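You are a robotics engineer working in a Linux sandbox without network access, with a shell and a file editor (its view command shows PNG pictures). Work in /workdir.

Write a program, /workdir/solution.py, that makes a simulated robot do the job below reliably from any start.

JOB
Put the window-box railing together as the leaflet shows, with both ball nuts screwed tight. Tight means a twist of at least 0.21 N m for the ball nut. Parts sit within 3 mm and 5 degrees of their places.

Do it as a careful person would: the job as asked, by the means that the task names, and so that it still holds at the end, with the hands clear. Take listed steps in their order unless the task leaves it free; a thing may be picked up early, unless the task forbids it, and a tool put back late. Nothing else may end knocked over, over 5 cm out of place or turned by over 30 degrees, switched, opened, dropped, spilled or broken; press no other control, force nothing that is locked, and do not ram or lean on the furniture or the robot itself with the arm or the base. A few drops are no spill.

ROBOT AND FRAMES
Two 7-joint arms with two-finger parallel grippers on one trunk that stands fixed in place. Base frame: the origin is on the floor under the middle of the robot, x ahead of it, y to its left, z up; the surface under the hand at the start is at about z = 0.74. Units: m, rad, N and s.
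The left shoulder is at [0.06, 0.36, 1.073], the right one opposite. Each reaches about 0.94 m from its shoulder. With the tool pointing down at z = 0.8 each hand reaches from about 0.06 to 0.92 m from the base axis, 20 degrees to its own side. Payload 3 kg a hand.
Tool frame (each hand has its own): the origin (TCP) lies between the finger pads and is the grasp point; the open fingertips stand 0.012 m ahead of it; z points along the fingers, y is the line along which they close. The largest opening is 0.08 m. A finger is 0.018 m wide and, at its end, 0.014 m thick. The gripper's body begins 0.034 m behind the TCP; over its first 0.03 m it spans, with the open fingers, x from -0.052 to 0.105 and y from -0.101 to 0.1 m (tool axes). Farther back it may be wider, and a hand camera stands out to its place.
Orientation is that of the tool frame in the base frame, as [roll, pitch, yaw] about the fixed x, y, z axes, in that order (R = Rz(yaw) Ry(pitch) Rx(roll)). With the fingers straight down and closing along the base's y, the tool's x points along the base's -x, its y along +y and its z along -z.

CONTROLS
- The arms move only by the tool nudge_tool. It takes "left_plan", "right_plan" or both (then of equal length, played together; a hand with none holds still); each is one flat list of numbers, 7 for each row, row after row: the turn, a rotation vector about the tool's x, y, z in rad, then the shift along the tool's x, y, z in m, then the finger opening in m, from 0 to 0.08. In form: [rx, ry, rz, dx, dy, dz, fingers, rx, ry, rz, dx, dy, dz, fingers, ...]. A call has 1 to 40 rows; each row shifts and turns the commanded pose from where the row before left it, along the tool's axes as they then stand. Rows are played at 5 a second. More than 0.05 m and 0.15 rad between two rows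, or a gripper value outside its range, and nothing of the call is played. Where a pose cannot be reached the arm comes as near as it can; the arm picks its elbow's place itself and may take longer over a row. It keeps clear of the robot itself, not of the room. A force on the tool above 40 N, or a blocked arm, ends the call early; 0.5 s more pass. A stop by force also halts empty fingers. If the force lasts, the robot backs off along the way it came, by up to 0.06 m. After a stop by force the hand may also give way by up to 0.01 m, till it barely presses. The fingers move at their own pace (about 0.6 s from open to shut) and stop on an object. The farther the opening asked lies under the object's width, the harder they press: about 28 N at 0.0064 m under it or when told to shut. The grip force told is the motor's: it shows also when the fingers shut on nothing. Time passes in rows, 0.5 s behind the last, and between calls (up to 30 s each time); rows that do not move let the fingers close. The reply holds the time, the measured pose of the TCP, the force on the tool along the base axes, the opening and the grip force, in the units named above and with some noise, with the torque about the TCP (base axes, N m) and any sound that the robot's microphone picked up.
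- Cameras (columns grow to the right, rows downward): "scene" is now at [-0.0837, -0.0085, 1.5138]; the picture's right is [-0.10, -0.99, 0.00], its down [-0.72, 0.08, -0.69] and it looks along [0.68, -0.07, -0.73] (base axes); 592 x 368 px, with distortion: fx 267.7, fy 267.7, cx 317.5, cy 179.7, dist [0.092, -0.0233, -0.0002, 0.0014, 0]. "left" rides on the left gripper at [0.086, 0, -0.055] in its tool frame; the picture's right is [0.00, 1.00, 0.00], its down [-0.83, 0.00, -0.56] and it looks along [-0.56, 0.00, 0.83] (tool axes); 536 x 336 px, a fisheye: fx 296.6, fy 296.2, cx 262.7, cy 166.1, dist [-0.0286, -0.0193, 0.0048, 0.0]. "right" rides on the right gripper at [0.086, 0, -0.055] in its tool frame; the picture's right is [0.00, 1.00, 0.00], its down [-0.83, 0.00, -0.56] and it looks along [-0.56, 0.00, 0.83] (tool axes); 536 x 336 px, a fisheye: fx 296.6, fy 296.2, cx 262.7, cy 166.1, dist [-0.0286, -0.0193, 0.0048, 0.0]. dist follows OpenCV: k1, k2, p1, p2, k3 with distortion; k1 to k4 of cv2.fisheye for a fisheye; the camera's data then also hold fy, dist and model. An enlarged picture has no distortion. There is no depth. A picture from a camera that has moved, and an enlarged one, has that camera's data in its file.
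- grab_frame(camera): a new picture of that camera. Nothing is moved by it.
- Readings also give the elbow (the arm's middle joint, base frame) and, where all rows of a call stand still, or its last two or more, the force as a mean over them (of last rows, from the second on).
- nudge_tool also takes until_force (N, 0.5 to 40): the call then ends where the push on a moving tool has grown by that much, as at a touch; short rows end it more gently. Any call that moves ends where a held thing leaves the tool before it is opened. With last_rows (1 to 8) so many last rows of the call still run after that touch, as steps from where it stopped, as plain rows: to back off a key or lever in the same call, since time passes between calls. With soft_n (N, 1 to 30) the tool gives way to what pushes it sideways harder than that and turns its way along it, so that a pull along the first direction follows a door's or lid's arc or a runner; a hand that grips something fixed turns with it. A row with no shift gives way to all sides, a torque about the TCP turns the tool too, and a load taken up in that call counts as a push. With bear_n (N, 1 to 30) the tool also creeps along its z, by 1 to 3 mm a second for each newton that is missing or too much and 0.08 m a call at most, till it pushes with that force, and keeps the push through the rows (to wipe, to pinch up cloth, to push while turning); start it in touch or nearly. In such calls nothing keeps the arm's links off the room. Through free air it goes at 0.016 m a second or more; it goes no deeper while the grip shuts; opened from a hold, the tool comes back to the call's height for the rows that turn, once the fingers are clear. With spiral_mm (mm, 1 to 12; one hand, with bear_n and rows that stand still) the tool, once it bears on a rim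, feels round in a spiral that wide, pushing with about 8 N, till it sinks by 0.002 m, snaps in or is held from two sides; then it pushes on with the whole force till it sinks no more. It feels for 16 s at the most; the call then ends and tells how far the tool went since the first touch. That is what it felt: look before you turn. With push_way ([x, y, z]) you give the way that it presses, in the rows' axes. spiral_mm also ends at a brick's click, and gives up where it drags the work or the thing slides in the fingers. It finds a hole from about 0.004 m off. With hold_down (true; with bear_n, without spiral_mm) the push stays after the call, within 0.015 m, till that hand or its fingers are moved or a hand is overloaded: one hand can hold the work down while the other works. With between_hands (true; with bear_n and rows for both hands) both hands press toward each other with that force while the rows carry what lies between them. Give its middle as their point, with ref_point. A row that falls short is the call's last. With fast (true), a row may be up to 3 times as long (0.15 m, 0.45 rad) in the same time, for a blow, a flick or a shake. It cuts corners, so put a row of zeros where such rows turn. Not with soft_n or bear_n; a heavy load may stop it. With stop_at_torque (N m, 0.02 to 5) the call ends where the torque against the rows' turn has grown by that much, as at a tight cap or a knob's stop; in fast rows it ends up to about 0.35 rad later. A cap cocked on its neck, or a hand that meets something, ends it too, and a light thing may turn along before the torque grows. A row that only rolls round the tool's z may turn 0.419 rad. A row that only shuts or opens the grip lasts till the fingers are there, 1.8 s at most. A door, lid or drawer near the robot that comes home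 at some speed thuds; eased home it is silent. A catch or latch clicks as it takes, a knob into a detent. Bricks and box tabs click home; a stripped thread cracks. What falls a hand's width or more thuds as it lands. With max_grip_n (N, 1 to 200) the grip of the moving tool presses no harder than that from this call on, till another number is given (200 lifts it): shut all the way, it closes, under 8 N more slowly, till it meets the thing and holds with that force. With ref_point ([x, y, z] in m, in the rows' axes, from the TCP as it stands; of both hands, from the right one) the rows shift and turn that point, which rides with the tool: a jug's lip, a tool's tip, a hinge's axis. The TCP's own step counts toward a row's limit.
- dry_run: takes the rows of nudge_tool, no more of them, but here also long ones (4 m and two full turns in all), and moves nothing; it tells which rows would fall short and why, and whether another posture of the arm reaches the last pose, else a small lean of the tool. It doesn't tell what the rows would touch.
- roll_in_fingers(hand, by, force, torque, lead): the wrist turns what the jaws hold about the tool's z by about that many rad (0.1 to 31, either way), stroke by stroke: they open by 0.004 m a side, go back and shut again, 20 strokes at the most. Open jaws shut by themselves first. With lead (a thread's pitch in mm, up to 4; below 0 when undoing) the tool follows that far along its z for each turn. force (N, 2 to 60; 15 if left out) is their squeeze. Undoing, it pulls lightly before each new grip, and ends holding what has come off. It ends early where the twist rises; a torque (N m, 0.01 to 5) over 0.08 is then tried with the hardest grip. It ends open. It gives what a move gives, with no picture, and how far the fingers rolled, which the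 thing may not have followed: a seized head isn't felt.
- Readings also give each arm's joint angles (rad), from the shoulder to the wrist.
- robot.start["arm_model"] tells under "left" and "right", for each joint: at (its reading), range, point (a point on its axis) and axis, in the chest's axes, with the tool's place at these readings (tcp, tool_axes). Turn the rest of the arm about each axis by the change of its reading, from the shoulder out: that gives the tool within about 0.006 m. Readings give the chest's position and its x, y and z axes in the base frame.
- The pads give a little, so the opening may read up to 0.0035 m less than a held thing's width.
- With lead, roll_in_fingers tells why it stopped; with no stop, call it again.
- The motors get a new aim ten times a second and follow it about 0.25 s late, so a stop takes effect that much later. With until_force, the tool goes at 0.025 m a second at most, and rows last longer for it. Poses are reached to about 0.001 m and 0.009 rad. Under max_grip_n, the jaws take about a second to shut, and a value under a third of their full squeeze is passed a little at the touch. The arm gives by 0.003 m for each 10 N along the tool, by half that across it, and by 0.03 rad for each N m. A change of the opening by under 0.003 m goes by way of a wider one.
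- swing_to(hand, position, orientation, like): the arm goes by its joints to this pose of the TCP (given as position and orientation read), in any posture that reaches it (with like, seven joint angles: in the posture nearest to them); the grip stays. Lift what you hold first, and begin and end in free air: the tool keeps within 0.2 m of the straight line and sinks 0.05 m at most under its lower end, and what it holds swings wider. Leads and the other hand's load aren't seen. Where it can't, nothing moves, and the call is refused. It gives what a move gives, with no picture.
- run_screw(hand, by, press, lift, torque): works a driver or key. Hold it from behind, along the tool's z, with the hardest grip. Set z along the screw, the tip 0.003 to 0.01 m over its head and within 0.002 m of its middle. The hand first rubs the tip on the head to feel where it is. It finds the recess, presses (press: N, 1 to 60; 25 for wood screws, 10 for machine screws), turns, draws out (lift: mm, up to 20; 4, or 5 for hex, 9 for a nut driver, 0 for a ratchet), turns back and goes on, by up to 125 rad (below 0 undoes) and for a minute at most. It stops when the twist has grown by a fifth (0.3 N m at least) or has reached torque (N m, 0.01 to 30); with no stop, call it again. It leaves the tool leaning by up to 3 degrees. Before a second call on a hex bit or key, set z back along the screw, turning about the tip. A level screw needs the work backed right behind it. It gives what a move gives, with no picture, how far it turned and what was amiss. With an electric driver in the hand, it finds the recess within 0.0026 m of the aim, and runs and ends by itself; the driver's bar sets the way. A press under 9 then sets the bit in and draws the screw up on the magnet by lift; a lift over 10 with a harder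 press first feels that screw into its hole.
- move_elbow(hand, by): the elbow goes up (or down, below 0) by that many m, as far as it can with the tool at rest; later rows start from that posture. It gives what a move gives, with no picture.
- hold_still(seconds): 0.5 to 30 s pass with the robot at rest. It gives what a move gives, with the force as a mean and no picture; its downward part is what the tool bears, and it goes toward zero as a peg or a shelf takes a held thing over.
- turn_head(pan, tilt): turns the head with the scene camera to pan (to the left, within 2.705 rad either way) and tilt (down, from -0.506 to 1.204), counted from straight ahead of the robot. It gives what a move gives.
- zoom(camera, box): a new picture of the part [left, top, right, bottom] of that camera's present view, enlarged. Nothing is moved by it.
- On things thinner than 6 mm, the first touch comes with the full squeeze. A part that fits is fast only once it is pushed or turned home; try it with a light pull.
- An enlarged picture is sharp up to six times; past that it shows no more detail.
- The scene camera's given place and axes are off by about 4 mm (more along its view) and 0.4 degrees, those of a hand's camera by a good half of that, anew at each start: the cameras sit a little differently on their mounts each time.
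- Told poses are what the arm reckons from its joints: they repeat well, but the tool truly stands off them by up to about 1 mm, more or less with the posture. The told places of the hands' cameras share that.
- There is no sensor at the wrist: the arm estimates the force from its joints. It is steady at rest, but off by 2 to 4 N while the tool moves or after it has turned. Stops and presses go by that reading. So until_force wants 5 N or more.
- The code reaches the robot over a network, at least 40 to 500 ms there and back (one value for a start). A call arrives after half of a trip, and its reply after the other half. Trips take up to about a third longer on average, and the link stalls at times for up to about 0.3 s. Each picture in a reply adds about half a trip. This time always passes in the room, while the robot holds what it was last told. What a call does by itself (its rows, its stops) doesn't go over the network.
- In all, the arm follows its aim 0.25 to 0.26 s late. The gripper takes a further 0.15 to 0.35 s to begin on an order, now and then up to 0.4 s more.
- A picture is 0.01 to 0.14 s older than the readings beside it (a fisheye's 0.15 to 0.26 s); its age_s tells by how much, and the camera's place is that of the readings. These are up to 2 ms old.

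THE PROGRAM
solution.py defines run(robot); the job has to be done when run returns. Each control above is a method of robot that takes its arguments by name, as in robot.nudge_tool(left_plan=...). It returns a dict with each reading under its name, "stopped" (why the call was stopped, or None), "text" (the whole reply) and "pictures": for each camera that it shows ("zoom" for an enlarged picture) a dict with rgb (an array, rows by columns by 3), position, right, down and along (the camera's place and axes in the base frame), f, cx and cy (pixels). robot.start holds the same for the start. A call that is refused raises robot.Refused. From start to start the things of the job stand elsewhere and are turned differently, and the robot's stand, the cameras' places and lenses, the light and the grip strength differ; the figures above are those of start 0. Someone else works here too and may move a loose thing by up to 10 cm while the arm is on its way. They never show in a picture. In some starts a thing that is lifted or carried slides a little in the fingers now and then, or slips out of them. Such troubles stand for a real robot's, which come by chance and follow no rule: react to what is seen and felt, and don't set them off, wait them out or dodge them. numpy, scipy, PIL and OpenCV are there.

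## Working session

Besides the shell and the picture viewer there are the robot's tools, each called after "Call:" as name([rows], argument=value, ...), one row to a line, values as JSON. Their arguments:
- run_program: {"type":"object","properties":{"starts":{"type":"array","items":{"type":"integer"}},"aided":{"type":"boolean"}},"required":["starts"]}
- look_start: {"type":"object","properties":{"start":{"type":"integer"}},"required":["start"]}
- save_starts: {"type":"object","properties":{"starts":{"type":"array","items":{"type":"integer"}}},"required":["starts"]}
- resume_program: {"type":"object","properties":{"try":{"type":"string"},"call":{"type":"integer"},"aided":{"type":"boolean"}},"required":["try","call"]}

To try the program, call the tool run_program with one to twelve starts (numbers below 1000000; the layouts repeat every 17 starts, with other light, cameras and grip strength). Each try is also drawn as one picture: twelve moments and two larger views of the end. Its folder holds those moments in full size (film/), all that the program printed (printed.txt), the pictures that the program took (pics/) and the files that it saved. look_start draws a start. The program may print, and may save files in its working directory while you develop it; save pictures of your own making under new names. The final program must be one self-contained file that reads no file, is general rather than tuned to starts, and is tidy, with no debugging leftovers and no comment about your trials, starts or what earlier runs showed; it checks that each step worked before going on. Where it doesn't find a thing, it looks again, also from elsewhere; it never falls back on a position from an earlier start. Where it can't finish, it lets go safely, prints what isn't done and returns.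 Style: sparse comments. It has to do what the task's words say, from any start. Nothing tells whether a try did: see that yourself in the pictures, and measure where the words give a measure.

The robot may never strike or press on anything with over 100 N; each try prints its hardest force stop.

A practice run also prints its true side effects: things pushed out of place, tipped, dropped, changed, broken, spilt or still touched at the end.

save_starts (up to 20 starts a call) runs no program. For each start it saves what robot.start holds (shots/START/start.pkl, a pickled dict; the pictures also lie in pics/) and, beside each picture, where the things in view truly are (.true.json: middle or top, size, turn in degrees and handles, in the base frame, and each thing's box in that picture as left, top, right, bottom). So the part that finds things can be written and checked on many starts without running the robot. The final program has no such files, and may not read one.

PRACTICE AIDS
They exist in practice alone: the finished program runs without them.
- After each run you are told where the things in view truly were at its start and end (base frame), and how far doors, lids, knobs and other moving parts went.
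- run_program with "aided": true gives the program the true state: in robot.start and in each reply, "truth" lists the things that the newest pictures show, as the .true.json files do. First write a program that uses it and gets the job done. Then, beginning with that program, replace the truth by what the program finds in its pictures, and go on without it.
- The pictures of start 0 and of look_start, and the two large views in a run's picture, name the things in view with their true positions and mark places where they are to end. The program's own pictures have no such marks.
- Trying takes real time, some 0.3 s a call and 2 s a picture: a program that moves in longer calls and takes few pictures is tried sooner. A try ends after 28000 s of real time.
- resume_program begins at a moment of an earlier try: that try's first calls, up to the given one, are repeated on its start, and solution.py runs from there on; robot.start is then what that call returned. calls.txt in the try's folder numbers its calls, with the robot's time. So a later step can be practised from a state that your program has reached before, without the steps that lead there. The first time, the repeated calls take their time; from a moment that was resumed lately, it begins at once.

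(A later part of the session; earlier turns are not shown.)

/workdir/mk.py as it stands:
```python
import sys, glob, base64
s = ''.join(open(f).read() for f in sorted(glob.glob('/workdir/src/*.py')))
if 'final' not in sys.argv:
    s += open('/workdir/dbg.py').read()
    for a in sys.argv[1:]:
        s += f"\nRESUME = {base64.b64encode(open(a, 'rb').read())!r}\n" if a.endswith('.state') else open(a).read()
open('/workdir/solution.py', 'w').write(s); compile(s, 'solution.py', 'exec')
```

```bash
cd /workdir && ls && wc -l src/*.py dbg.py mk.py && cat src/a_geom.py src/b_parts.py
```

```text
ba0.py
cal_left.npy
cal_right.npy
dbg.py
dims.py
drops.py
exp1.py
exp2.py
exp3.py
exp4.py
exp5.py
lib0.py
mk.py
mont.py
mz.py
off.py
off2.py
pics
runs
shots
solution.py
src
src_v1
start0
t1.py
t10.py
t11.py
t2.py
t3.py
t4.py
t5.py
t6.py
t7.py
t8.py
t9.py
tri.py
  136 src/a_geom.py
   88 src/b_parts.py
  317 src/c_view.py
  173 src/d_arm.py
  180 src/e_plan.py
  401 src/f_job.py
   99 dbg.py
    7 mk.py
 1401 total
"""Assembles the window-box railing: post collars, pickets, picket collars, top rail, ball nuts, finials."""
import itertools
from collections import namedtuple

import cv2
import numpy as np
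from scipy.spatial import ConvexHull
from scipy.spatial.transform import Rotation

TABLE = 0.74
X, Y, Z = np.eye(3)
norm = np.linalg.norm


# ---------------------------------------------------------------- poses (4 x 4 matrices)

def frame(p=(0, 0, 0), rot=(0, 0, 0)):
    T = np.eye(4)
    T[:3, :3] = cv2.Rodrigues(np.array(rot, float))[0] if np.ndim(rot) == 1 else rot
    T[:3, 3] = p
    return T


def inv(T):
    return frame(-T[:3, :3].T @ T[:3, 3], T[:3, :3].T)


def apply(T, P):
    return np.asarray(P) @ T[:3, :3].T + T[:3, 3]


def rotvec(R):
    return Rotation.from_matrix(R[:3, :3]).as_rotvec()


def upright(x, y, yaw=0.0, z=TABLE):
    return frame((x, y, z), Z * yaw)


def shifted(T, d):
    return frame(d) @ T


def yaw_of(T):
    return np.arctan2(T[1, 0], T[0, 0])


def wrap(a, period=2 * np.pi):
    return (a + period / 2) % period - period / 2


def between(A, B, t):
    return frame(A[:3, 3] + t * (B[:3, 3] - A[:3, 3]), A[:3, :3] @ frame(rot=t * rotvec(inv(A) @ B))[:3, :3])


# ---------------------------------------------------------------- shapes

def square(half, z, corner=0.0, at=(0, 0)):
    a, b = np.broadcast_to(half, 2)
    if corner:
        quarter = [(a, b - corner), (a - corner, b), (corner - a, b), (-a, b - corner)]
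    else:
        quarter = [(a, b), (-a, b)]
    return [(at[0] + s * x, at[1] + s * y, z) for s in (1, -1) for x, y in quarter]


def circle(r, z, at=(0, 0), n=24):
    return [(at[0] + r * np.cos(t), at[1] + r * np.sin(t), z) for t in np.arange(n) * 2 * np.pi / n]


def turned(profile, at=(0, 0)):
    return sum((circle(r, z, at) for r, z in profile), [])


def bar(half, z0, z1, corner=0.0, at=(0, 0)):
    return square(half, z0, corner, at) + square(half, z1, corner, at)


class Shape:
    """Convex solids, whose outlines show in a picture, and closed lines on their faces."""

    def __init__(self, solids, marks=(), spacing=0.006):
        self.planes, ends, faces, dots, count = [], [], [], [], 0
        for points in solids:
            hull = ConvexHull(points)
            for corners in hull.points[hull.simplices]:
                n = int(2 * norm(np.ptp(corners, axis=0)) / spacing) + 1
                i, j = np.triu_indices(n + 1)
                dots.append(np.c_[i, j - i, n - j] @ corners / n)
            self.planes.append(np.unique(hull.equations.round(7), axis=0))
            for i, neighbours in enumerate(hull.neighbors):
                for j in neighbours:
                    if j > i and hull.equations[i, :3] @ hull.equations[j, :3] < 0.99995:
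                        ends.append(count + np.intersect1d(hull.simplices[i], hull.simplices[j]))
                        faces.append(hull.equations[[i, j]])
            count += len(points)
        for points in marks:
            for i in range(len(points)):
                ends.append([count + i, count + (i + 1) % len(points)])
                faces.append([[0, 0, 0, 1], [0, 0, 0, -1]])
            count += len(points)
        self.solids = [np.array(s) for s in solids]
        self.corners = np.vstack(list(solids) + list(marks))
        self.ends, self.faces = np.array(ends), np.array(faces)
        self.size = norm(np.ptp(self.corners, axis=0))
        self.bounds = np.array([[self.corners.min(0), self.corners.max(0)]])
        dots = np.vstack([self.corners] + dots)
        self.dots = dots[np.unique((dots / (spacing, spacing, spacing / 3)).round(), axis=0, return_index=True)[1]]

    def holds(self, P):
        return np.any([(P @ planes[:, :3].T + planes[:, 3]).max(-1) <= 0 for planes in self.planes], axis=0)

    def hides(self, eye, P):
        hidden = np.zeros(len(P), bool)
        ray = P - eye
        reach = 1 - 3e-4 / norm(ray, axis=1)
        for planes in self.planes:
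            outside = planes[:, :3] @ eye + planes[:, 3] + 5e-5
            rate = ray @ planes[:, :3].T + 1e-12
            t = -outside / rate
            enter, leave = np.where(rate < 0, t, 0).max(1), np.where(rate > 0, t, 9).min(1)
            hidden |= enter < np.minimum(leave, reach)
        return hidden

    def outline(self, eye, step):
        """Edge numbers, fractions along them and points of the lines that show from eye."""
        front = self.faces @ np.append(eye, 1) > 0
        edges = np.flatnonzero(front[:, 0] != front[:, 1])
        a, b = self.corners[self.ends[edges].T]
        along = np.cumsum(norm(b - a, axis=1))
        marks = np.arange(step / 2, along[-1], step)
        k = np.searchsorted(along, marks)
        t = 1 - (along[k] - marks) / norm(b - a, axis=1)[k]
        P = a[k] + t[:, None] * (b - a)[k]
        shown = ~self.hides(eye, P)
        return edges[k][shown], t[shown], P[shown]


# ---------------------------------------------------------------- the kit, each part standing on z = 0

HOLES = [0.056 * k for k in range(-2, 3)]
POSTS = [-0.175, 0.175]
TUBE_TOP, POST_TOP, STUD_TOP, HOLE_FLOOR = 0.0455, 0.1755, 0.205, 0.009
PICKET_LENGTH, RAIL_HEIGHT = 0.205, 0.014
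PICKET_TOP, RAIL_TOP = HOLE_FLOOR + PICKET_LENGTH, POST_TOP + RAIL_HEIGHT
SLOTS, SLOT_FLOOR = [0.052 * k for k in range(-2, 3)], 0.006


def collar_shape(half, wall, top, height, hole):
    return Shape([bar(half, 0, wall, 0.0014) + square(top, height, 0.0014)], [square(hole, height, 0.0004)])


def base_shape():
    solids = [[(x, y, z + 0.0255) for y in (-0.1995, 0.1995) for x, z, _ in square((0.0195, 0.02), 0, 0.0014)]]
    for y in POSTS:
        solids += [bar((0.06, 0.0198), 0, 0.0053, at=(0, y)),
                   bar(0.0125, TUBE_TOP, POST_TOP - 0.0025, 0.0012, (0, y)) + square(0.01, POST_TOP, 0.0006, (0, y)),
                   turned([(0.004, POST_TOP), (0.004, STUD_TOP - 0.001), (0.003, STUD_TOP)], (0, y))]
    return Shape(solids, [square(0.0062, TUBE_TOP, at=(0, y)) for y in HOLES])


SHAPES = {
    'base': base_shape(),
    'rack': Shape([bar((0.1325, 0.0403), 0, 0.04)]),
    'leaflet': Shape([[(x, y, z) for y in (-0.21, 0.21) for x, z in ((0, 0), (0.155, 0.257), (0.16, 0))]], spacing=0.02),
    'picket': Shape([square(0.0045, 0, 0.0003) + bar(0.006, 0.003, PICKET_LENGTH - 0.007, 0.0003)
                     + square(0.0027, PICKET_LENGTH, 0.0002)]),
    'rail': Shape([bar((0.015, 0.195), 0, RAIL_HEIGHT - 0.001, 0.001) + square((0.014, 0.194), RAIL_HEIGHT, 0.0005)],
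                  [square(0.0066, RAIL_HEIGHT, at=(0, y)) for y in HOLES]
                  + [circle(0.0046, RAIL_HEIGHT, (0, y)) for y in POSTS]),
    'post collar': collar_shape(0.0194, 0.0114, 0.0158, 0.0187, 0.013),
    'picket collar': collar_shape(0.013, 0.0102, 0.0095, 0.0168, 0.0065),
    'finial': Shape([bar(0.011, 0, 0.026, 0.0009) + square(0.0065, 0.03, 0.0009),
                     turned([(0.005, 0.031), (0.0102, 0.0358), (0.011, 0.0412), (0.0073, 0.05), (0.0023, 0.0555)])],
                    [square(0.011, 0.026, 0.0009)]),
    'ball nut': Shape([turned([(0.0118, 0), (0.0118, 0.008)]),
                       turned([(0.01, 0.009), (0.0159, 0.016), (0.0159, 0.0254), (0.0131, 0.0313), (0.0103, 0.0347),
                               (0.005, 0.0372)])]),
}


# places: along the base; seat: height of the part's foot when home; entry: height at which it meets the work;
# depth: how far it is pushed on from above; hold: height of the pads on the part; turns: in how many ways it fits;
# falls: the tilts at which it may come to lie.
Kind = namedtuple('Kind', 'places seat entry depth hold width turns falls')
KIT = {
    'post collar': Kind(POSTS, TUBE_TOP, STUD_TOP, 0.0425, 0.006, 0.0388, 4, (np.pi / 2, np.pi)),
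    'picket': Kind(HOLES, HOLE_FLOOR, TUBE_TOP, TUBE_TOP - HOLE_FLOOR, PICKET_LENGTH - 0.019, 0.012, 4, (np.pi / 2,)),
    'picket collar': Kind(HOLES, TUBE_TOP, PICKET_TOP, 0.0425, 0.006, 0.026, 4, (np.pi / 2, np.pi)),
    'rail': Kind([0.0], POST_TOP, PICKET_TOP, PICKET_TOP - POST_TOP, 0.0135, 0.03, 2, ()),
    'ball nut': Kind(POSTS, RAIL_TOP, STUD_TOP, 0.008, 0.02, 0.032, 8, (1.35,)),
    'finial': Kind(HOLES, RAIL_TOP, PICKET_TOP, PICKET_TOP - RAIL_TOP, 0.022, 0.022, 4, (np.pi / 2,)),
}


class Thing:
    def __init__(self, kind, pose):
        self.kind, self.shape, self.pose = kind, SHAPES[kind], pose

    @property
    def corners(self):
        return apply(self.pose, self.shape.corners)

    @property
    def middle(self):
        return apply(self.pose, self.shape.bounds[0].mean(0))

    @property
    def tilt(self):
        return np.arccos(np.clip(self.pose[2, 2], -1, 1))

    @property
    def fallen(self):
        return self.tilt > 0.5

    def spun(self, angle):
        """The pose turned about the vertical through the middle."""
        return frame(self.middle, Z * angle) @ frame(-self.middle) @ self.pose


def resting(kind, tilt):
    """The pose of a part that is tilted about its x axis and lies centred on z = 0."""
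    thing = Thing(kind, frame(rot=X * tilt))
    return shifted(thing.pose, -np.r_[thing.middle[:2], thing.corners[:, 2].min()])
```

```bash
cd /workdir && cat src/c_view.py
```

```text
# ---------------------------------------------------------------- pictures

class View:
    """An undistorted picture. told is the camera's reported pose, mount the correction to it."""

    def __init__(self, pic, mount=None):
        axes = Rotation.from_matrix(np.array([pic['right'], pic['down'], pic['along']]).T).as_matrix()
        self.told = frame(pic['position'], axes)
        self.pose = self.told if mount is None else self.told @ mount
        self.f, self.centre = pic['f'], np.array([pic['cx'], pic['cy']]) - 0.5
        self.rgb, self.hand, self.blockers, self.fields = pic['rgb'], [], [], {}
        r, g, b = np.log(cv2.GaussianBlur(self.rgb.astype(np.float32), (0, 0), 0.7) + 12).transpose(2, 0, 1)
        self.features = np.dstack([(r + g + b) / 3, 1.5 * (r - b), 1.5 * (g - (r + b) / 2)])

    def project(self, P, pose=None):
        q = apply(inv(self.pose if pose is None else pose), P)
        return self.centre + self.f * q[..., :2] / np.maximum(q[..., 2:], 1e-3)

    def inside(self, uv, margin=3):
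        return ((uv > margin) & (uv < np.array(self.rgb.shape[1::-1]) - 1 - margin)).all(-1)

    def shows(self, thing):
        """The share of the thing that lies in the picture and behind nothing known."""
        P = apply(thing.pose, thing.shape.dots[::len(thing.shape.dots) // 60])
        seen = self.inside(self.project(P))
        for other, pose in self.blockers:
            seen &= ~other.hides(apply(inv(pose), self.pose[:3, 3]), apply(inv(pose), P))
        return seen.mean()

    def on_plane(self, uv, z):
        d = np.c_[(np.atleast_2d(uv) - self.centre) / self.f, np.ones(len(np.atleast_2d(uv)))] @ self.pose[:3, :3].T
        return self.pose[:3, 3] + d * (z - self.pose[2, 3]) / d[:, 2:]

    def lines(self, shape, T, step):
        """Points on the shape's visible lines, with their pixels and the lines' normals there."""
        eye = self.pose[:3, 3]
        edge, t, P = shape.outline(apply(inv(T), eye), step)
        uv = self.project(apply(T, P))
        keep = self.inside(uv)
        for other, pose in self.blockers:
            keep &= ~other.hides(apply(inv(pose), eye), apply(inv(pose) @ T, P))
        a, b = shape.corners[shape.ends[edge].T]
        way = (b - a) / norm(b - a, axis=1, keepdims=True)
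        d = self.project(apply(T, P + 1e-4 * way)) - uv
        length = norm(d, axis=1)
        keep &= length > 0.3 * np.median(length) if len(P) else keep
        self.picked = edge[keep], t[keep]
        return P[keep], uv[keep], (d[:, ::-1] * (1, -1) / (length[:, None] + 1e-9))[keep]

    def scale(self, P):
        """Pixels per metre at the points."""
        return self.f / max(np.mean(apply(inv(self.pose), P)[..., 2]), 0.02)

    def edges_near(self, uv, normal, reach):
        """Offset and strength of the best edge across each line point."""
        reach = int(np.ceil(reach)) + 2
        s = np.arange(-reach, reach + 1)
        profile = 0
        for t in (-3, -1.5, 0, 1.5, 3):
            at = (uv[:, None] + s[None, :, None] * normal[:, None] + t * (normal[:, ::-1] * (1, -1))[:, None])
            profile = profile + cv2.remap(self.features, at.astype(np.float32), None, cv2.INTER_LINEAR,
                                          borderMode=cv2.BORDER_REPLICATE) / 5
        slope = norm(profile[:, 2:] - profile[:, :-2], axis=2) / 2
        left, mid, right = slope[:, :-2], slope[:, 1:-1], slope[:, 2:]
        peak = (mid >= left) & (mid > right)
        k = np.argmax(peak * np.sqrt(mid) * np.exp(-0.5 * (s[2:-2] / reach) ** 2), axis=1)
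        rows = np.arange(len(k))
        left, mid, right, peak = left[rows, k], mid[rows, k], right[rows, k], peak[rows, k]
        return s[2:-2][k] + peak * (right - left) / (2 * np.maximum(2 * mid - left - right, 1e-6)), mid * peak

    def match(self, shape, T, offsets, grain):
        """How well the shape's lines lie on edges with its pose T moved by each offset; grain is their spacing."""
        P, _, normal = self.lines(shape, T, max(1.5 * grain, shape.size / 40))
        if len(P) < 8:
            return np.zeros(len(offsets))
        k = min(1.0, 0.8 ** round(np.log(1.3 / (grain * self.scale(apply(T, P)))) / np.log(0.8)))
        if k not in self.fields:
            small = cv2.resize(self.features, None, fx=k, fy=k, interpolation=cv2.INTER_AREA)
            gx, gy = (cv2.Sobel(cv2.GaussianBlur(small, (0, 0), 0.6), -1, i, 1 - i, scale=1 / 8) for i in (1, 0))
            xx, yy, xy = (gx * gx).sum(2), (gy * gy).sum(2), (gx * gy).sum(2)
            self.fields[k] = np.dstack([xx - yy, 2 * xy]) / np.sqrt((xx + yy) * (xx + yy + 0.08 ** 2) + 1e-12)[..., None]
        uv = self.project(apply(T, P) + offsets[:, None])
        seen = cv2.remap(self.fields[k], ((uv + 0.5) * k - 0.5).astype(np.float32), None, cv2.INTER_LINEAR)
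        twice = np.c_[normal[:, 0] ** 2 - normal[:, 1] ** 2, 2 * normal[:, 0] * normal[:, 1]]
        return (seen * twice).sum(2).mean(1)

    def silhouette(self, things, grow=0):
        mask = np.zeros(self.rgb.shape[:2], np.uint8)
        for shape, T in things:
            for solid in shape.solids:
                if apply(inv(self.pose) @ T, solid)[:, 2].min() > 0.02:
                    cv2.fillConvexPoly(mask, cv2.convexHull(self.project(apply(T, solid)).round().astype(np.int32)), 1)
        return cv2.dilate(mask, np.ones((2 * grow + 1,) * 2, np.uint8)) > 0

    def colours(self, table_points):
        """How much each pixel looks like each material, judged against the table's colour."""
        uv = self.project(table_points)
        u, v = uv[self.inside(uv)].astype(int).T
        free = ~self.silhouette(self.hand)[v, u]
        table = np.median(self.features[v[free], u[free]] if free.sum() > 20 else self.features.reshape(-1, 3), axis=0)
        light, red, green = (self.features - table).transpose(2, 0, 1)

        def over(value, soft):
            return np.clip(0.5 + value / soft, 0, 1)

        return {'iron': over(-red - 0.22, 0.15) * over(-light - 0.3, 0.25),
                'brass': over(red - 0.4, 0.3) * over(green - 0.13, 0.1),
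                'wood': over(red - 0.22, 0.2) * over(0.13 - green, 0.1),
                'zinc': over(-red - 0.25, 0.15) * over(light + 0.7, 0.25),
                'table': over(0.3 - abs(light), 0.1) * over(0.2 - np.hypot(red, green), 0.08),
                'paper': over(light - 0.12, 0.15) * over(-red - 0.08, 0.1) * over(red + 0.42, 0.1)}


def search(views, shape, starts, span, grain, axes=(X, Y)):
    """The best match among the start poses, each moved over a grid."""
    steps = np.arange(-round(span / grain), round(span / grain) + 1) * grain
    offsets = np.array(list(itertools.product(steps, repeat=len(axes)))) @ np.array(axes)
    scores = np.array([np.mean([v.match(shape, T, offsets, grain) for v in views], axis=0) for T in starts])
    i, j = np.unravel_index(np.argmax(scores), scores.shape)
    return shifted(starts[i], offsets[j])


def fit(views, shape, pose_of, spread, reach=0.002):
    """Adjusts x, from zero, till the lines of the shape at pose_of(x, view) lie on the pictures' edges.

    Gives x and the share of the lines that the pictures bear out."""
    spread = np.array(spread, float)
    x, support = np.zeros(len(spread)), 0.0
    for reach in np.geomspace(reach, 0.0005, 4):
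        found = []
        for view in views:
            T = pose_of(x, view)
            P, uv, normal = view.lines(shape, T, min(shape.size / 50, 0.002))
            if len(P) >= 8:
                pixels = max(reach * view.scale(apply(T, P)), 2)
                offset, strength = view.edges_near(uv, normal, pixels)
                found.append((view, P, uv + offset[:, None] * normal, normal, pixels / 3, strength))
        if not found:
            return x, 0.0
        strength = np.concatenate([f[5] for f in found])

        def misses(x):
            return np.concatenate([((v.project(apply(pose_of(x, v), P)) - uv) * n).sum(1) / s
                                   for v, P, uv, n, s, _ in found])

        J = np.array([misses(x + d) - misses(x) for d in np.diag(spread * 1e-2)]).T / 1e-2
        for _ in range(5):
            r = misses(x)
            w = 0.5 * strength ** 2 / (strength ** 2 + 0.02 ** 2) / (1 + r ** 2) ** 2
            x -= spread * np.linalg.solve(J.T @ (w[:, None] * J) + np.eye(len(x)), J.T @ (w * r) + x / spread)
        support = np.mean((np.abs(misses(x)) < 1.5) & (strength > 0.012))
    return x, support


def refine(views, shape, T, spread, reach=0.002, axes=np.eye(4)):
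    """Fits the pose T; spread is how far it may be off along and round the axes, which are given in its frame."""
    def pose_of(x, _=None):
        return T @ axes @ frame(x[:3], x[3:]) @ inv(axes)

    x, support = fit(views, shape, pose_of, np.maximum(spread, 1e-7), reach)
    return pose_of(x), support


def calibrate(views, base):
    """The camera's place on its mount and the base's pose, from pictures of the base taken from many sides."""
    mount = np.eye(4)
    for reach in (0.008, 0.004, 0.002, 0.001):
        x, support = fit(views, SHAPES['base'],
                         lambda x, v: v.pose @ inv(v.pose @ frame(x[:3], x[3:6])) @ base @ frame((*x[6:8], 0), Z * x[8]),
                         [0.002] * 3 + [0.004] * 3 + [0.005, 0.005, 0.02], reach)
        mount, base = mount @ frame(x[:3], x[3:6]), base @ frame((*x[6:8], 0), Z * x[8])
        for view in views:
            view.pose = view.told @ mount
    return mount, base, support


# ---------------------------------------------------------------- finding things on the table

CELL, CORNER, CELLS = 0.002, np.array([0.2, -0.85]), (450, 850)
LOOKS = {'base': ('iron', (0.04, 0.1, 0.16)), 'rack': ('wood', (0.01, 0.035)), 'rail': ('iron', (0.012,)),
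         'post collar': ('iron', (0.005, 0.012)), 'picket collar': ('iron', (0.005, 0.012)), 'picket': ('zinc', ()),
         'finial': ('brass', (0.005, 0.02, 0.04)), 'ball nut': ('brass', (0.02,))}


def table_grid(centre, half):
    return np.array([(centre[0] + x, centre[1] + y, TABLE) for x in np.arange(-half[0], half[0], 0.02)
                     for y in np.arange(-half[1], half[1], 0.02)])


def layer(views, material, z):
    """The material's share in all pictures of each cell of the level plane at height z."""
    total, count = np.zeros(CELLS, np.float32), np.zeros(CELLS, np.float32)
    cells = np.array([[0, CELL, CORNER[0]], [CELL, 0, CORNER[1]], [0, 0, TABLE + z], [0, 0, 1]])
    for view in views:
        lens = np.array([[view.f, 0, view.centre[0]], [0, view.f, view.centre[1]], [0, 0, 1]])
        seen = np.dstack([view.materials[material] * view.free, view.free]).astype(np.float32)
        flat = cv2.warpPerspective(seen, lens @ inv(view.pose)[:3] @ cells, CELLS[::-1],
                                   flags=cv2.INTER_LINEAR | cv2.WARP_INVERSE_MAP)
        total, count = total + flat[..., 0], count + flat[..., 1]
    return total / np.maximum(count, 0.5)


def candidates(views, kind, rest, yaws, number, area):
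    """Poses where the kind's cross sections are filled with its material and their surroundings are not."""
    shape, (material, heights) = SHAPES[kind], LOOKS[kind]
    if rest[2, 2] < 0.9:
        heights = [Thing(kind, rest).middle[2]]
    layers = [layer(views, material, z) * area for z in heights]
    half = int(np.abs(apply(rest, shape.corners)[:, :2]).max() * 1.3 / CELL) + 8
    grid = np.mgrid[-half:half + 1, -half:half + 1].transpose(1, 2, 0) * CELL
    kernels = []
    for z in heights:
        inner = shape.holds(apply(inv(rest), np.dstack([grid, np.full(grid.shape[:2], z)])))
        far = cv2.distanceTransform((~inner).astype(np.uint8), cv2.DIST_L2, 3)
        ring = (far > 2) & (far < 7)
        kernels.append((inner / inner.sum() - 0.8 * ring / ring.sum()).astype(np.float32) / len(heights))
    turns = [cv2.getRotationMatrix2D((half, half), np.degrees(yaw), 1) for yaw in yaws]
    scores = [sum(cv2.filter2D(filled, -1, cv2.warpAffine(k, turn, k.shape)) for filled, k in zip(layers, kernels))
              for turn in turns]
    best, which, poses = np.max(scores, axis=0), np.argmax(scores, axis=0), []
    while len(poses) < number and best.max() > 0.2:
        i, j = np.unravel_index(np.argmax(best), CELLS)
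        poses.append(upright(*(CORNER + CELL * np.array([i, j])), yaws[which[i, j]]) @ rest)
        cv2.circle(best, (int(j), int(i)), 12, 0, -1)
    return poses


def prepare(views, table_points, known):
    for view in views:
        view.materials = view.colours(table_points)
        view.blockers = view.hand + [(thing.shape, thing.pose) for thing in known]
        view.free = ~(view.silhouette(view.hand, 8) | view.silhouette(view.blockers, 3))


def table_cells(bare, centre):
    """The cells within the table's edges: the stretch, ahead and across, that is mostly bare wood."""
    i, j = ((centre - CORNER) / CELL).astype(int)
    inside = np.zeros(CELLS, bool)
    rows = np.flatnonzero(bare[:i - 50, j - 250:j + 250].mean(1) < 0.25)
    front = rows[-1] + 1 if len(rows) else 0
    edges = np.flatnonzero(np.r_[True, bare[front + 5:front + 200, 1:-1].max(0) < 0.5, True]
                           | (bare[front + 5:front + 200].mean(0) < 0.6) & (abs(np.arange(CELLS[1]) - j) > 265))
    inside[front:, edges[edges < j].max():edges[edges > j].min()] = True
    return inside


def settle(views, thing, span, grain, turns):
    """The pose of a thing on the table, looked for within the span and among the turns, and its support."""
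    found = Thing(thing.kind, search(views, thing.shape, [thing.spun(a) for a in turns], span, grain))
    level = inv(found.pose) @ frame(found.middle)
    return refine(views, thing.shape, found.pose, (0.005, 0.005, 0, 0, 0, 0.1), 1.5 * grain, level)


def settle_picket(views, picket):
    """The same for a fallen picket, which may rest on something with either end."""
    level = upright(*picket.middle[:2], yaw_of(picket.pose))
    starts = [level @ frame(rot=Z * turn) @ resting('picket', np.pi / 2 + slope)
              for turn in np.arange(-0.06, 0.061, 0.02) for slope in (-0.5, -0.35, -0.22, -0.1, 0, 0.1, 0.22, 0.35, 0.5)]
    T = search(views, picket.shape, starts, 0.036, 0.003)
    T = search(views, picket.shape, [T], 0.04, 0.0015, [T[:3, 2]])
    middle = frame(Z * PICKET_LENGTH / 2)
    fits = [refine(views, picket.shape, T @ middle @ frame(rot=X * end) @ inv(middle), (0.004, 0.004, 0.004, 0.04, 0.04, 0),
                   0.004, middle) for end in (0, np.pi)]
    return max(fits, key=lambda found: found[1])


def likeness(views, thing):
    """How much of the thing's outline is filled with its material, and how little of the margin round it."""
    inner, outer = [], []
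    for view in views:
        body = view.silhouette([(thing.shape, thing.pose)])
        gap = int(0.002 * view.scale(thing.middle)) + 2
        near, far = (view.silhouette([(thing.shape, thing.pose)], n * gap) for n in (1, 2))
        material = view.materials[LOOKS[thing.kind][0]]
        inner.append(material[body & view.free])
        outer.append(material[far & ~near & view.free])
    inner, outer = np.concatenate(inner), np.concatenate(outer)
    return inner.mean() - outer.mean() if len(inner) and len(outer) else 0


def turns_to_try(thing):
    if thing.shape.size > 0.1:
        return np.arange(-0.06, 0.061, 0.02)
    return [0] if thing.kind == 'ball nut' and not thing.fallen else np.arange(-0.8, 0.79, 0.16)


def find(views, kind, number, area=True, tilt=0.0):
    """Things of the kind that the pictures may show at this tilt, each with a score up to 1."""
    large = SHAPES[kind].size > 0.1
    yaws = np.arange(-1.57, 1.57, 0.06) if large else np.arange(0, 6.28 if 0 < tilt < np.pi else 1.57, 0.2)
    found = []
    for T in candidates(views, kind, resting(kind, tilt), yaws, number, area):
        thing = Thing(kind, T)
        showing = [v for v in views if v.shows(thing) > (0.25 if large else 0.6)]
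        if showing:
            if kind == 'picket':
                thing.pose, support = settle_picket(showing, thing)
            else:
                thing.pose, support = settle(showing, thing, *((0.021, 0.003) if large else (0.005, 0.001)), turns_to_try(thing))
            found.append((support * min(1, likeness(showing, thing) / 0.55), thing))
    return sorted(found, key=lambda f: -f[0])


def find_leaflet(view):
    paper = cv2.morphologyEx((view.materials['paper'] > 0.5).astype(np.uint8), cv2.MORPH_CLOSE, np.ones((7, 7)))
    best = None, 0
    for contour in cv2.findContours(cv2.morphologyEx(paper, cv2.MORPH_OPEN, np.ones((9, 9))), 0, 2)[0]:
        ends = view.on_plane(cv2.approxPolyDP(cv2.convexHull(contour), 4, True)[:, 0], TABLE)
        for a, b in zip(ends, np.roll(ends, 1, axis=0)):
            if 0.2 < norm(a - b) < 0.5 and abs(a[0] - b[0]) < abs(a[1] - b[1]) and 0.4 < a[0] < 1.2:
                T = upright(*((a + b) / 2)[:2], wrap(np.arctan2(a[0] - b[0], b[1] - a[1]), np.pi))
                T = search([view], SHAPES['leaflet'], [T], 0.1, 0.008)
                found = settle([view], Thing('leaflet', T), 0.016, 0.004, (-0.06, -0.03, 0, 0.03, 0.06))
                best = max(best, found, key=lambda f: f[1])
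    return best
```

```bash
cd /workdir && cat src/d_arm.py
```

```text
# ---------------------------------------------------------------- arms

OPEN = 0.08
ZOOM_LIMIT = 0.13


class Trouble(Exception):
    """A step did not go as planned; a part may have gone astray near some place."""

    def __init__(self, words, part=None, near=None):
        super().__init__(words)
        self.part, self.near = part, part.middle if near is None and part else near


def hand_pose(p, yaw=0.0, lean=0.0):
    """Fingers down, the camera on the robot's side at yaw 0; lean swings the fingers away from the camera."""
    return frame(p, Z * yaw) @ frame(rot=-Y * lean) @ frame(rot=Y * np.pi)


def finger_shape(width):
    solids = []
    for side in (1, -1):
        def slab(z, inner, outer, half):
            return [(x, side * (width / 2 + y), z) for x in (-half, half) for y in (inner, outer)]
        solids += [slab(0.012, 0, 0.014, 0.009) + slab(-0.007, 0, 0.016, 0.0095),
                   slab(-0.007, 0.009, 0.016, 0.0095) + slab(-0.036, 0.018, 0.027, 0.0105)]
    return Shape(solids)


class Arm:
    def __init__(self, robot, name):
        self.robot, self.name = robot, name
        start = robot.start
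        model = start['arm_model'][name]
        chest = frame(start['chest position'], np.array(start['chest axes']).T)
        self.zero, self.limits = np.array(model['at']), np.array(model['range'])
        self.points = apply(chest, model['point'])
        self.axes = np.array(model['axis']) @ chest[:3, :3].T
        self.axes /= norm(self.axes, axis=1, keepdims=True)
        self.tool = chest @ frame(model['tcp'], Rotation.from_matrix(np.array(model['tool_axes']).T).as_matrix())
        self.side = np.sign(self.points[0, 1])
        self.opening, self.rested, self.parked = OPEN, True, False
        self.held = self.grip = None
        self.note(start)
        self.lens = start['pictures'][name]
        self.camera = inv(self.pose) @ View(self.lens).told
        self.mount = np.eye(4)

    def note(self, reply):
        n = self.name
        self.pose = frame(reply[n + '_position'], Rotation.from_euler('xyz', reply[n + '_orientation']).as_matrix())
        self.joints, self.width = np.array(reply[n + '_joint angles']), reply[n + '_width']
        self.force = np.array(reply[n + '_wrist_force'])
        return reply

    def forward(self, q):
        """The tool's pose and each joint's point and axis."""
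        T, points, axes = np.eye(4), [], []
        for point, axis, angle in zip(self.points, self.axes, q - self.zero):
            points.append(T[:3, :3] @ point + T[:3, 3])
            axes.append(T[:3, :3] @ axis)
            R = cv2.Rodrigues(axis * angle)[0]
            T = T @ frame(point - R @ point, R)
        return T @ self.tool, np.array(points), np.array(axes)

    def solve(self, T, near=None):
        """Joint angles for the tool pose T with the elbow up, or None."""
        out = T[:3, 3] - 0.2 * T[:3, 2] - self.points[0]
        if norm(out) > 0.81:
            return None
        q = np.array([np.arctan2(out[1], out[0]) * self.axes[0, 2], 0.2, 0, 1.8, 0, 1.2, 0]) if near is None else near * 1.0
        if near is None:
            now, _, axes = self.forward(q)
            q[6] = wrap(yaw_of(T) - yaw_of(now)) * np.sign(axes[6, 2])
        q[2], free = 0, [0, 1, 3, 4, 5, 6]
        for _ in range(25):
            now, points, axes = self.forward(q)
            miss = np.r_[T[:3, 3] - now[:3, 3], 0.3 * cv2.Rodrigues(T[:3, :3] @ now[:3, :3].T)[0].ravel()]
            if norm(miss) < 2e-4:
                q[6] = wrap(q[6] - self.limits[6].mean()) + self.limits[6].mean()
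                fits = (q > self.limits[:, 0] + 0.08) & (q < self.limits[:, 1] - 0.08)
                return q if fits.all() and q[3] > 0.68 else None
            J = np.c_[np.cross(axes, now[:3, 3] - points), 0.3 * axes].T[:, free]
            change = np.linalg.solve(J.T @ J + 1e-4 * np.eye(6), J.T @ miss)
            q[free] += change * min(1, 0.5 / np.abs(change).max())
            q[3] = max(q[3], 0.55)
        return None

    def links(self, q):
        """The tool's pose, and capsules (end, end, radius) round the forearm and wrist."""
        T, points, axes = self.forward(q)
        wrist, elbow, across, down = points[5], points[3], -self.side * axes[5], T[:3, 2]
        along = axes[4] * np.sign(axes[4] @ (wrist - elbow))
        knuckle = T[:3, 3] - 0.207 * down
        return T, [(wrist - 0.384 * along, wrist - 0.2 * along, 0.062), (elbow - 0.06 * across, elbow + 0.06 * across, 0.065),
                   (wrist - 0.2 * along + 0.05 * across, wrist + 0.085 * across, 0.05),
                   (wrist - 0.01 * across, wrist + 0.085 * across, 0.055), (wrist, knuckle, 0.052),
                   (knuckle - 0.04 * down, knuckle + 0.07 * down, 0.05)]

    def call(self, control, **arguments):
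        self.rested = control == 'hold_still'
        reply = self.note(getattr(self.robot, control)(**arguments))
        if self.held and self.width < KIT[self.held.kind].width - 0.007:
            part, self.held = self.held, None
            raise Trouble(f'a {part.kind} slipped out of the fingers', part, self.pose[:3, 3])
        return reply

    def swing(self, T, q):
        self.call('swing_to', hand=self.name, position=T[:3, 3].tolist(), like=q.tolist(),
                  orientation=Rotation.from_matrix(T[:3, :3]).as_euler('xyz').tolist())

    def play(self, rows, **options):
        reply = None
        for i in range(0, len(rows), 40):
            reply = self.call('nudge_tool', **{self.name + '_plan': np.ravel(rows[i:i + 40]).tolist()}, **options)
            if reply['stopped']:
                break
        return reply

    def follow(self, path, **options):
        """Goes through the poses, a row for each; gives the reason if it was stopped."""
        steps = [inv(a) @ b for a, b in zip([self.pose] + path, path)]
        return self.play([[*rotvec(s), *s[:3, 3], self.opening] for s in steps], **options)['stopped']

    def move(self, T, step=0.03, **options):
        whole = inv(self.pose) @ T
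        n = max(1, int(np.ceil(max(norm(whole[:3, 3]) / step, norm(rotvec(whole)) / 0.13))))
        return self.follow([between(self.pose, T, i / n) for i in range(1, n + 1)], **options)

    def go(self, T, step=0.045):
        """A move through free air."""
        if self.move(T, step):
            raise Trouble('the arm was stopped on its way')

    def home_in(self, T, point=(0, 0, 0), within=0.0005):
        """Goes to T and corrects till the point, given in the tool's frame, is truly at its place."""
        for _ in range(5):
            stopped = self.move(T)
            if stopped or (norm((apply(self.pose, point) - apply(T, point))[:2]) < within
                           and norm(rotvec(inv(self.pose) @ T)) < 0.012):
                return stopped

    def set_fingers(self, opening, **options):
        self.opening = opening
        self.play([[0, 0, 0, 0, 0, 0, opening]] * 2, **options)

    def eye_pose(self, point, distance, yaw=0.0, lean=0.0):
        """The tool pose from which the camera looks at point."""
        T = hand_pose((0, 0, 0), yaw, lean)
        return shifted(T, np.array(point) - apply(T @ self.camera, Z * distance))

    def look(self, points, margin=0.01):
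        """An enlarged picture of the points and their surroundings."""
        if not self.rested:
            self.call('hold_still', seconds=0.5)
        q = apply(inv(self.pose @ self.camera), np.atleast_2d(points))
        pad = margin / norm(q, axis=1).min()
        radius = np.hypot(q[:, 0], q[:, 1]) + 1e-9
        angle = np.minimum(np.arctan2(radius, q[:, 2]), 1.2)
        bent = angle * np.polyval([*self.lens['dist'][::-1], 1], angle ** 2)
        uv = q[:, :2] * (bent / radius)[:, None]
        middle, half = (uv.min(0) + uv.max(0)) / 2, np.maximum(np.ptp(uv, axis=0) / 2 + pad, ZOOM_LIMIT)
        size = np.array(self.lens['rgb'].shape[1::-1])
        low, high = ((middle + s * half) * self.lens['f'] + (self.lens['cx'], self.lens['cy']) for s in (-1, 1))
        low = np.clip(low, 0, size - 40)
        high = np.clip(high, low + 40, size)
        pic = self.robot.zoom(camera=self.name, box=[int(v) for v in (*low, *high)])['pictures']['zoom']
        view = View(pic, self.mount)
        view.tool = view.told @ inv(self.camera)
        view.hand = view.blockers = [(finger_shape(self.width), view.tool)]
        return view
```

```bash
cd /workdir && cat src/e_plan.py
```

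```text
# ---------------------------------------------------------------- planning

PALM = np.array([[(-0.021, -0.102, -0.1), (0.021, 0.102, -0.034)], [(-0.032, -0.09, -0.1), (0.032, 0.09, -0.07)],
                 [(-0.053, -0.018, -0.09), (-0.02, 0.018, -0.046)], [(0.02, -0.015, -0.095), (0.094, 0.015, -0.049)],
                 [(0.02, -0.015, -0.085), (0.106, 0.015, -0.06)], [(-0.048, 0, -0.15), (0.03, 0.092, -0.1)],
                 [(-0.01, -0.102, -0.125), (0.01, 0, -0.1)]])
PALM_CORNERS = np.array([corner for box in PALM for corner in itertools.product(*box.T)])
LEANS = [0.0] + [s * a for a in (0.15, 0.3, 0.42, 0.55, 0.7) for s in (1, -1)]
SLANT, PADS, MOST_DROP = -1.2, 0.007, 0.06
SKEWS = (0, 0.26, -0.26, 0.52, -0.52, 0.785)
Move = namedtuple('Move', 'cost arm part source goal grasp opening')


def hand_boxes(opening, load=None):
    """Boxes round the hand, its fingers and what it holds, in the tool's frame."""
    w = opening / 2
    finger = np.array([[(-0.009, w, -0.007), (0.009, w + 0.0145, 0.012)],
                       [(-0.01, w + 0.005, -0.02), (0.01, w + 0.021, -0.007)],
                       [(-0.0105, w + 0.005, -0.036), (0.0105, w + 0.027, -0.02)]])
    boxes = [PALM, finger, np.sort(finger * (1, -1, 1), axis=1)]
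    if load is not None:
        for piece in np.array_split(load[np.argsort(load[:, np.argmax(np.ptp(load, axis=0))])], 4):
            boxes.append([[piece.min(0), piece.max(0)]])
    return np.concatenate(boxes)


def box_gap(P, boxes):
    return norm(np.maximum(0, np.maximum(boxes[:, 0] - P[:, None], P[:, None] - boxes[:, 1])), axis=2).min(initial=1)


def cloud(things):
    return np.vstack([apply(thing.pose, thing.shape.dots) for thing in things])


def gap(arm, q, boxes, dots):
    """The arm's least distance from the dots and the table at the joint angles q, exact up to 0.04 m."""
    T, capsules = arm.links(q)
    P = apply(inv(T), dots)
    P = P[((P > boxes.min((0, 1)) - 0.04) & (P < boxes.max((0, 1)) + 0.04)).all(1)]
    least = min(box_gap(P, boxes), apply(T, PALM_CORNERS)[:, 2].min() - TABLE - 0.002)
    for a, b, radius in capsules:
        P = dots[dots[:, 2] > min(a[2], b[2]) - radius - 0.05] - a
        along = np.clip(P @ (b - a) / ((b - a) @ (b - a)), 0, 1)
        least = min(least, norm(P - along[:, None] * (b - a), axis=1).min(initial=1) - radius - 0.01,
                    min(a[2], b[2]) - radius - TABLE)
    return least


def path_gap(arm, postures, boxes, dots, enough=0.0):
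    """The least gap on the way through the postures, or the first one found under enough."""
    least = 1
    for a, b in zip(postures, postures[1:]):
        length = norm(arm.forward(a)[0][:3, 3] - arm.forward(b)[0][:3, 3]) + 0.15 * np.abs(a - b).max()
        for t in np.linspace(0, 1, int(length / 0.025) + 2):
            least = min(least, gap(arm, a + t * (b - a), boxes, dots))
            if least < enough:
                return least
    return least


def postures_for(arm, poses, near=None):
    """Joint angles for the poses, if one leads smoothly to the next."""
    postures = [near]
    for T in poses:
        q = arm.solve(T, postures[-1])
        if q is None or (postures[-1] is not None and np.abs(q - postures[-1]).max() > 2):
            return None
        postures.append(q)
    return postures[1:]


def path_cost(arm, poses, boxes, dots):
    """What speaks against taking the hand through the poses; infinite where it can't be done."""
    postures = postures_for(arm, poses)
    least = path_gap(arm, postures, boxes, dots, 0.0028) if postures else 0
    if least < 0.0028:
        return np.inf
    q, across = postures[0], -arm.side * poses[0][1, 3]
    return (40 * max(0, 0.014 - least) + 0.03 * (q[6] - arm.limits[6].mean()) ** 2 + 1.5 * max(0, 0.95 - q[3])
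            + max(0, across - 0.1))


def grasp_for(kind, lean):
    """The tool's pose in the part's frame, closing along the part's x, the fingertips clear of the table."""
    T = hand_pose((0, 0, KIT[kind].grip), np.pi / 2, lean)
    lowest = T[2, 3] - 0.012 * np.cos(lean) - 0.009 * abs(np.sin(lean))
    return T @ frame(-Z * max(0, 0.002 - lowest) / np.cos(lean))


def variants(kind, T):
    return [T @ frame(rot=Z * 2 * np.pi * k / KIT[kind].turns) for k in range(KIT[kind].turns)]


def overlook(T):
    """The tool pose T drawn back along the fingers till the hand is above the work."""
    return T @ frame(Z * max(1.0 - T[2, 3], 0.09) / T[2, 2])


def slanted(grasp, share=1.0):
    """The grasp turned about the pads towards a slant at which the hand can pass down beside a post."""
    turn = share * (SLANT - np.arctan2(grasp[1, 2], -grasp[2, 2]))
    return frame(Z * PADS, X * turn) @ frame(-Z * PADS) @ grasp


def lift_for(kind):
    return 0.05 if kind == 'picket' else 0.015


def best_pick(arm, part, grasp, dots, skews=(0,)):
    """The cost, the part's pose as the grasp sees it and the fingers' opening. A skew grasp takes it by its corners."""
    options = [(np.inf, None, None)]
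    for skew, source in itertools.product(skews, variants(part.kind, part.pose)):
        source = source @ frame(rot=Z * skew)
        T = source @ grasp
        if min(option[0] for option in options) > abs(skew) and postures_for(arm, [T, shifted(T, Z * lift_for(part.kind))]):
            for spare, penalty in ((0.02, 0), (0.01, 0.1)):
                opening = KIT[part.kind].width * (np.cos(skew) + abs(np.sin(skew))) + spare
                cost = path_cost(arm, [T, overlook(T)], hand_boxes(opening), dots)
                options.append((cost + penalty + abs(skew), source, opening))
                if cost < 0.3:
                    break
    return min(options, key=lambda option: option[0])


def best_put(arm, kind, goal, rise, grasp, dots):
    """The cost and the part's pose at the goal as the grasp sees it. A view across the railing is the best."""
    boxes, options = hand_boxes(KIT[kind].width + 0.01), [(np.inf, None)]
    for T in variants(kind, goal):
        poses = [T @ grasp, shifted(T, Z * rise) @ grasp]
        if 'collar' in kind and goal[2, 3] > TABLE + TUBE_TOP:
            if T[0, 1] > 0.5:
                continue
            low = shifted(T, Z * (TABLE + TUBE_TOP + MOST_DROP - T[2, 3]))
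            poses = [low @ slanted(grasp)] + [T @ slanted(grasp, share) for share in (1, 0.5)] + poses
        options.append((path_cost(arm, poses, boxes, dots) + 0.15 * abs(T[1, 1]), T))
    return min(options, key=lambda option: option[0])


def best_move(arms, part, goal, rise, dots, leans=LEANS, limit=np.inf):
    """The easiest way for one of the arms to carry the part to the goal, or None."""
    best = None
    for lean, arm in itertools.product(leans, arms):
        cost, grasp = 1.5 * abs(lean) + 0.1 * arm.parked, grasp_for(part.kind, lean)
        if cost < limit:
            put, end = best_put(arm, part.kind, goal, rise, grasp, dots)
            if cost + put < limit:
                pick, source, opening = best_pick(arm, part, grasp, dots)
                if cost + put + pick < limit:
                    limit = cost + put + pick
                    best = Move(limit, arm, part, source, end, grasp, opening)
    return best


def ways_to_pick(arms, part, dots):
    """The easiest grasps of a part that is only to be put down elsewhere, as moves without a goal."""
    moves = []
    for lean, arm in itertools.product(LEANS if part.kind != 'rail' else [0], arms):
        if not moves or 1.5 * abs(lean) < min(move.cost for move in moves) + 0.3:
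            grasp = grasp_for(part.kind, lean)
            cost, source, opening = best_pick(arm, part, grasp, dots, SKEWS if KIT[part.kind].turns == 4 else (0,))
            if cost < np.inf:
                moves.append(Move(cost + 1.5 * abs(lean) + 0.1 * arm.parked, arm, part, source, None, grasp, opening))
    return sorted(moves, key=lambda move: move.cost)


def way_up(arm, T, q, height, boxes, dots):
    """A pose with the hand at the height, straight away from T through free air, and its joint angles."""
    if height <= T[2, 3]:
        return T, q
    inward = (arm.points[0] - T[:3, 3]) * (1, 1, 0)
    inward /= norm(inward)
    enough = min(0.004, gap(arm, q, boxes, dots) - 0.001)
    for way in (Z, T[:3, 2] / T[2, 2], Z + 0.3 * inward, Z + 0.6 * inward, Z + inward):
        poses = [shifted(T, way * t * (height - T[2, 3])) for t in (0.5, 1)]
        postures = postures_for(arm, poses, q)
        if postures and path_gap(arm, [q] + postures, boxes, dots, enough) >= enough:
            return poses[1], postures[1]
    return None
```

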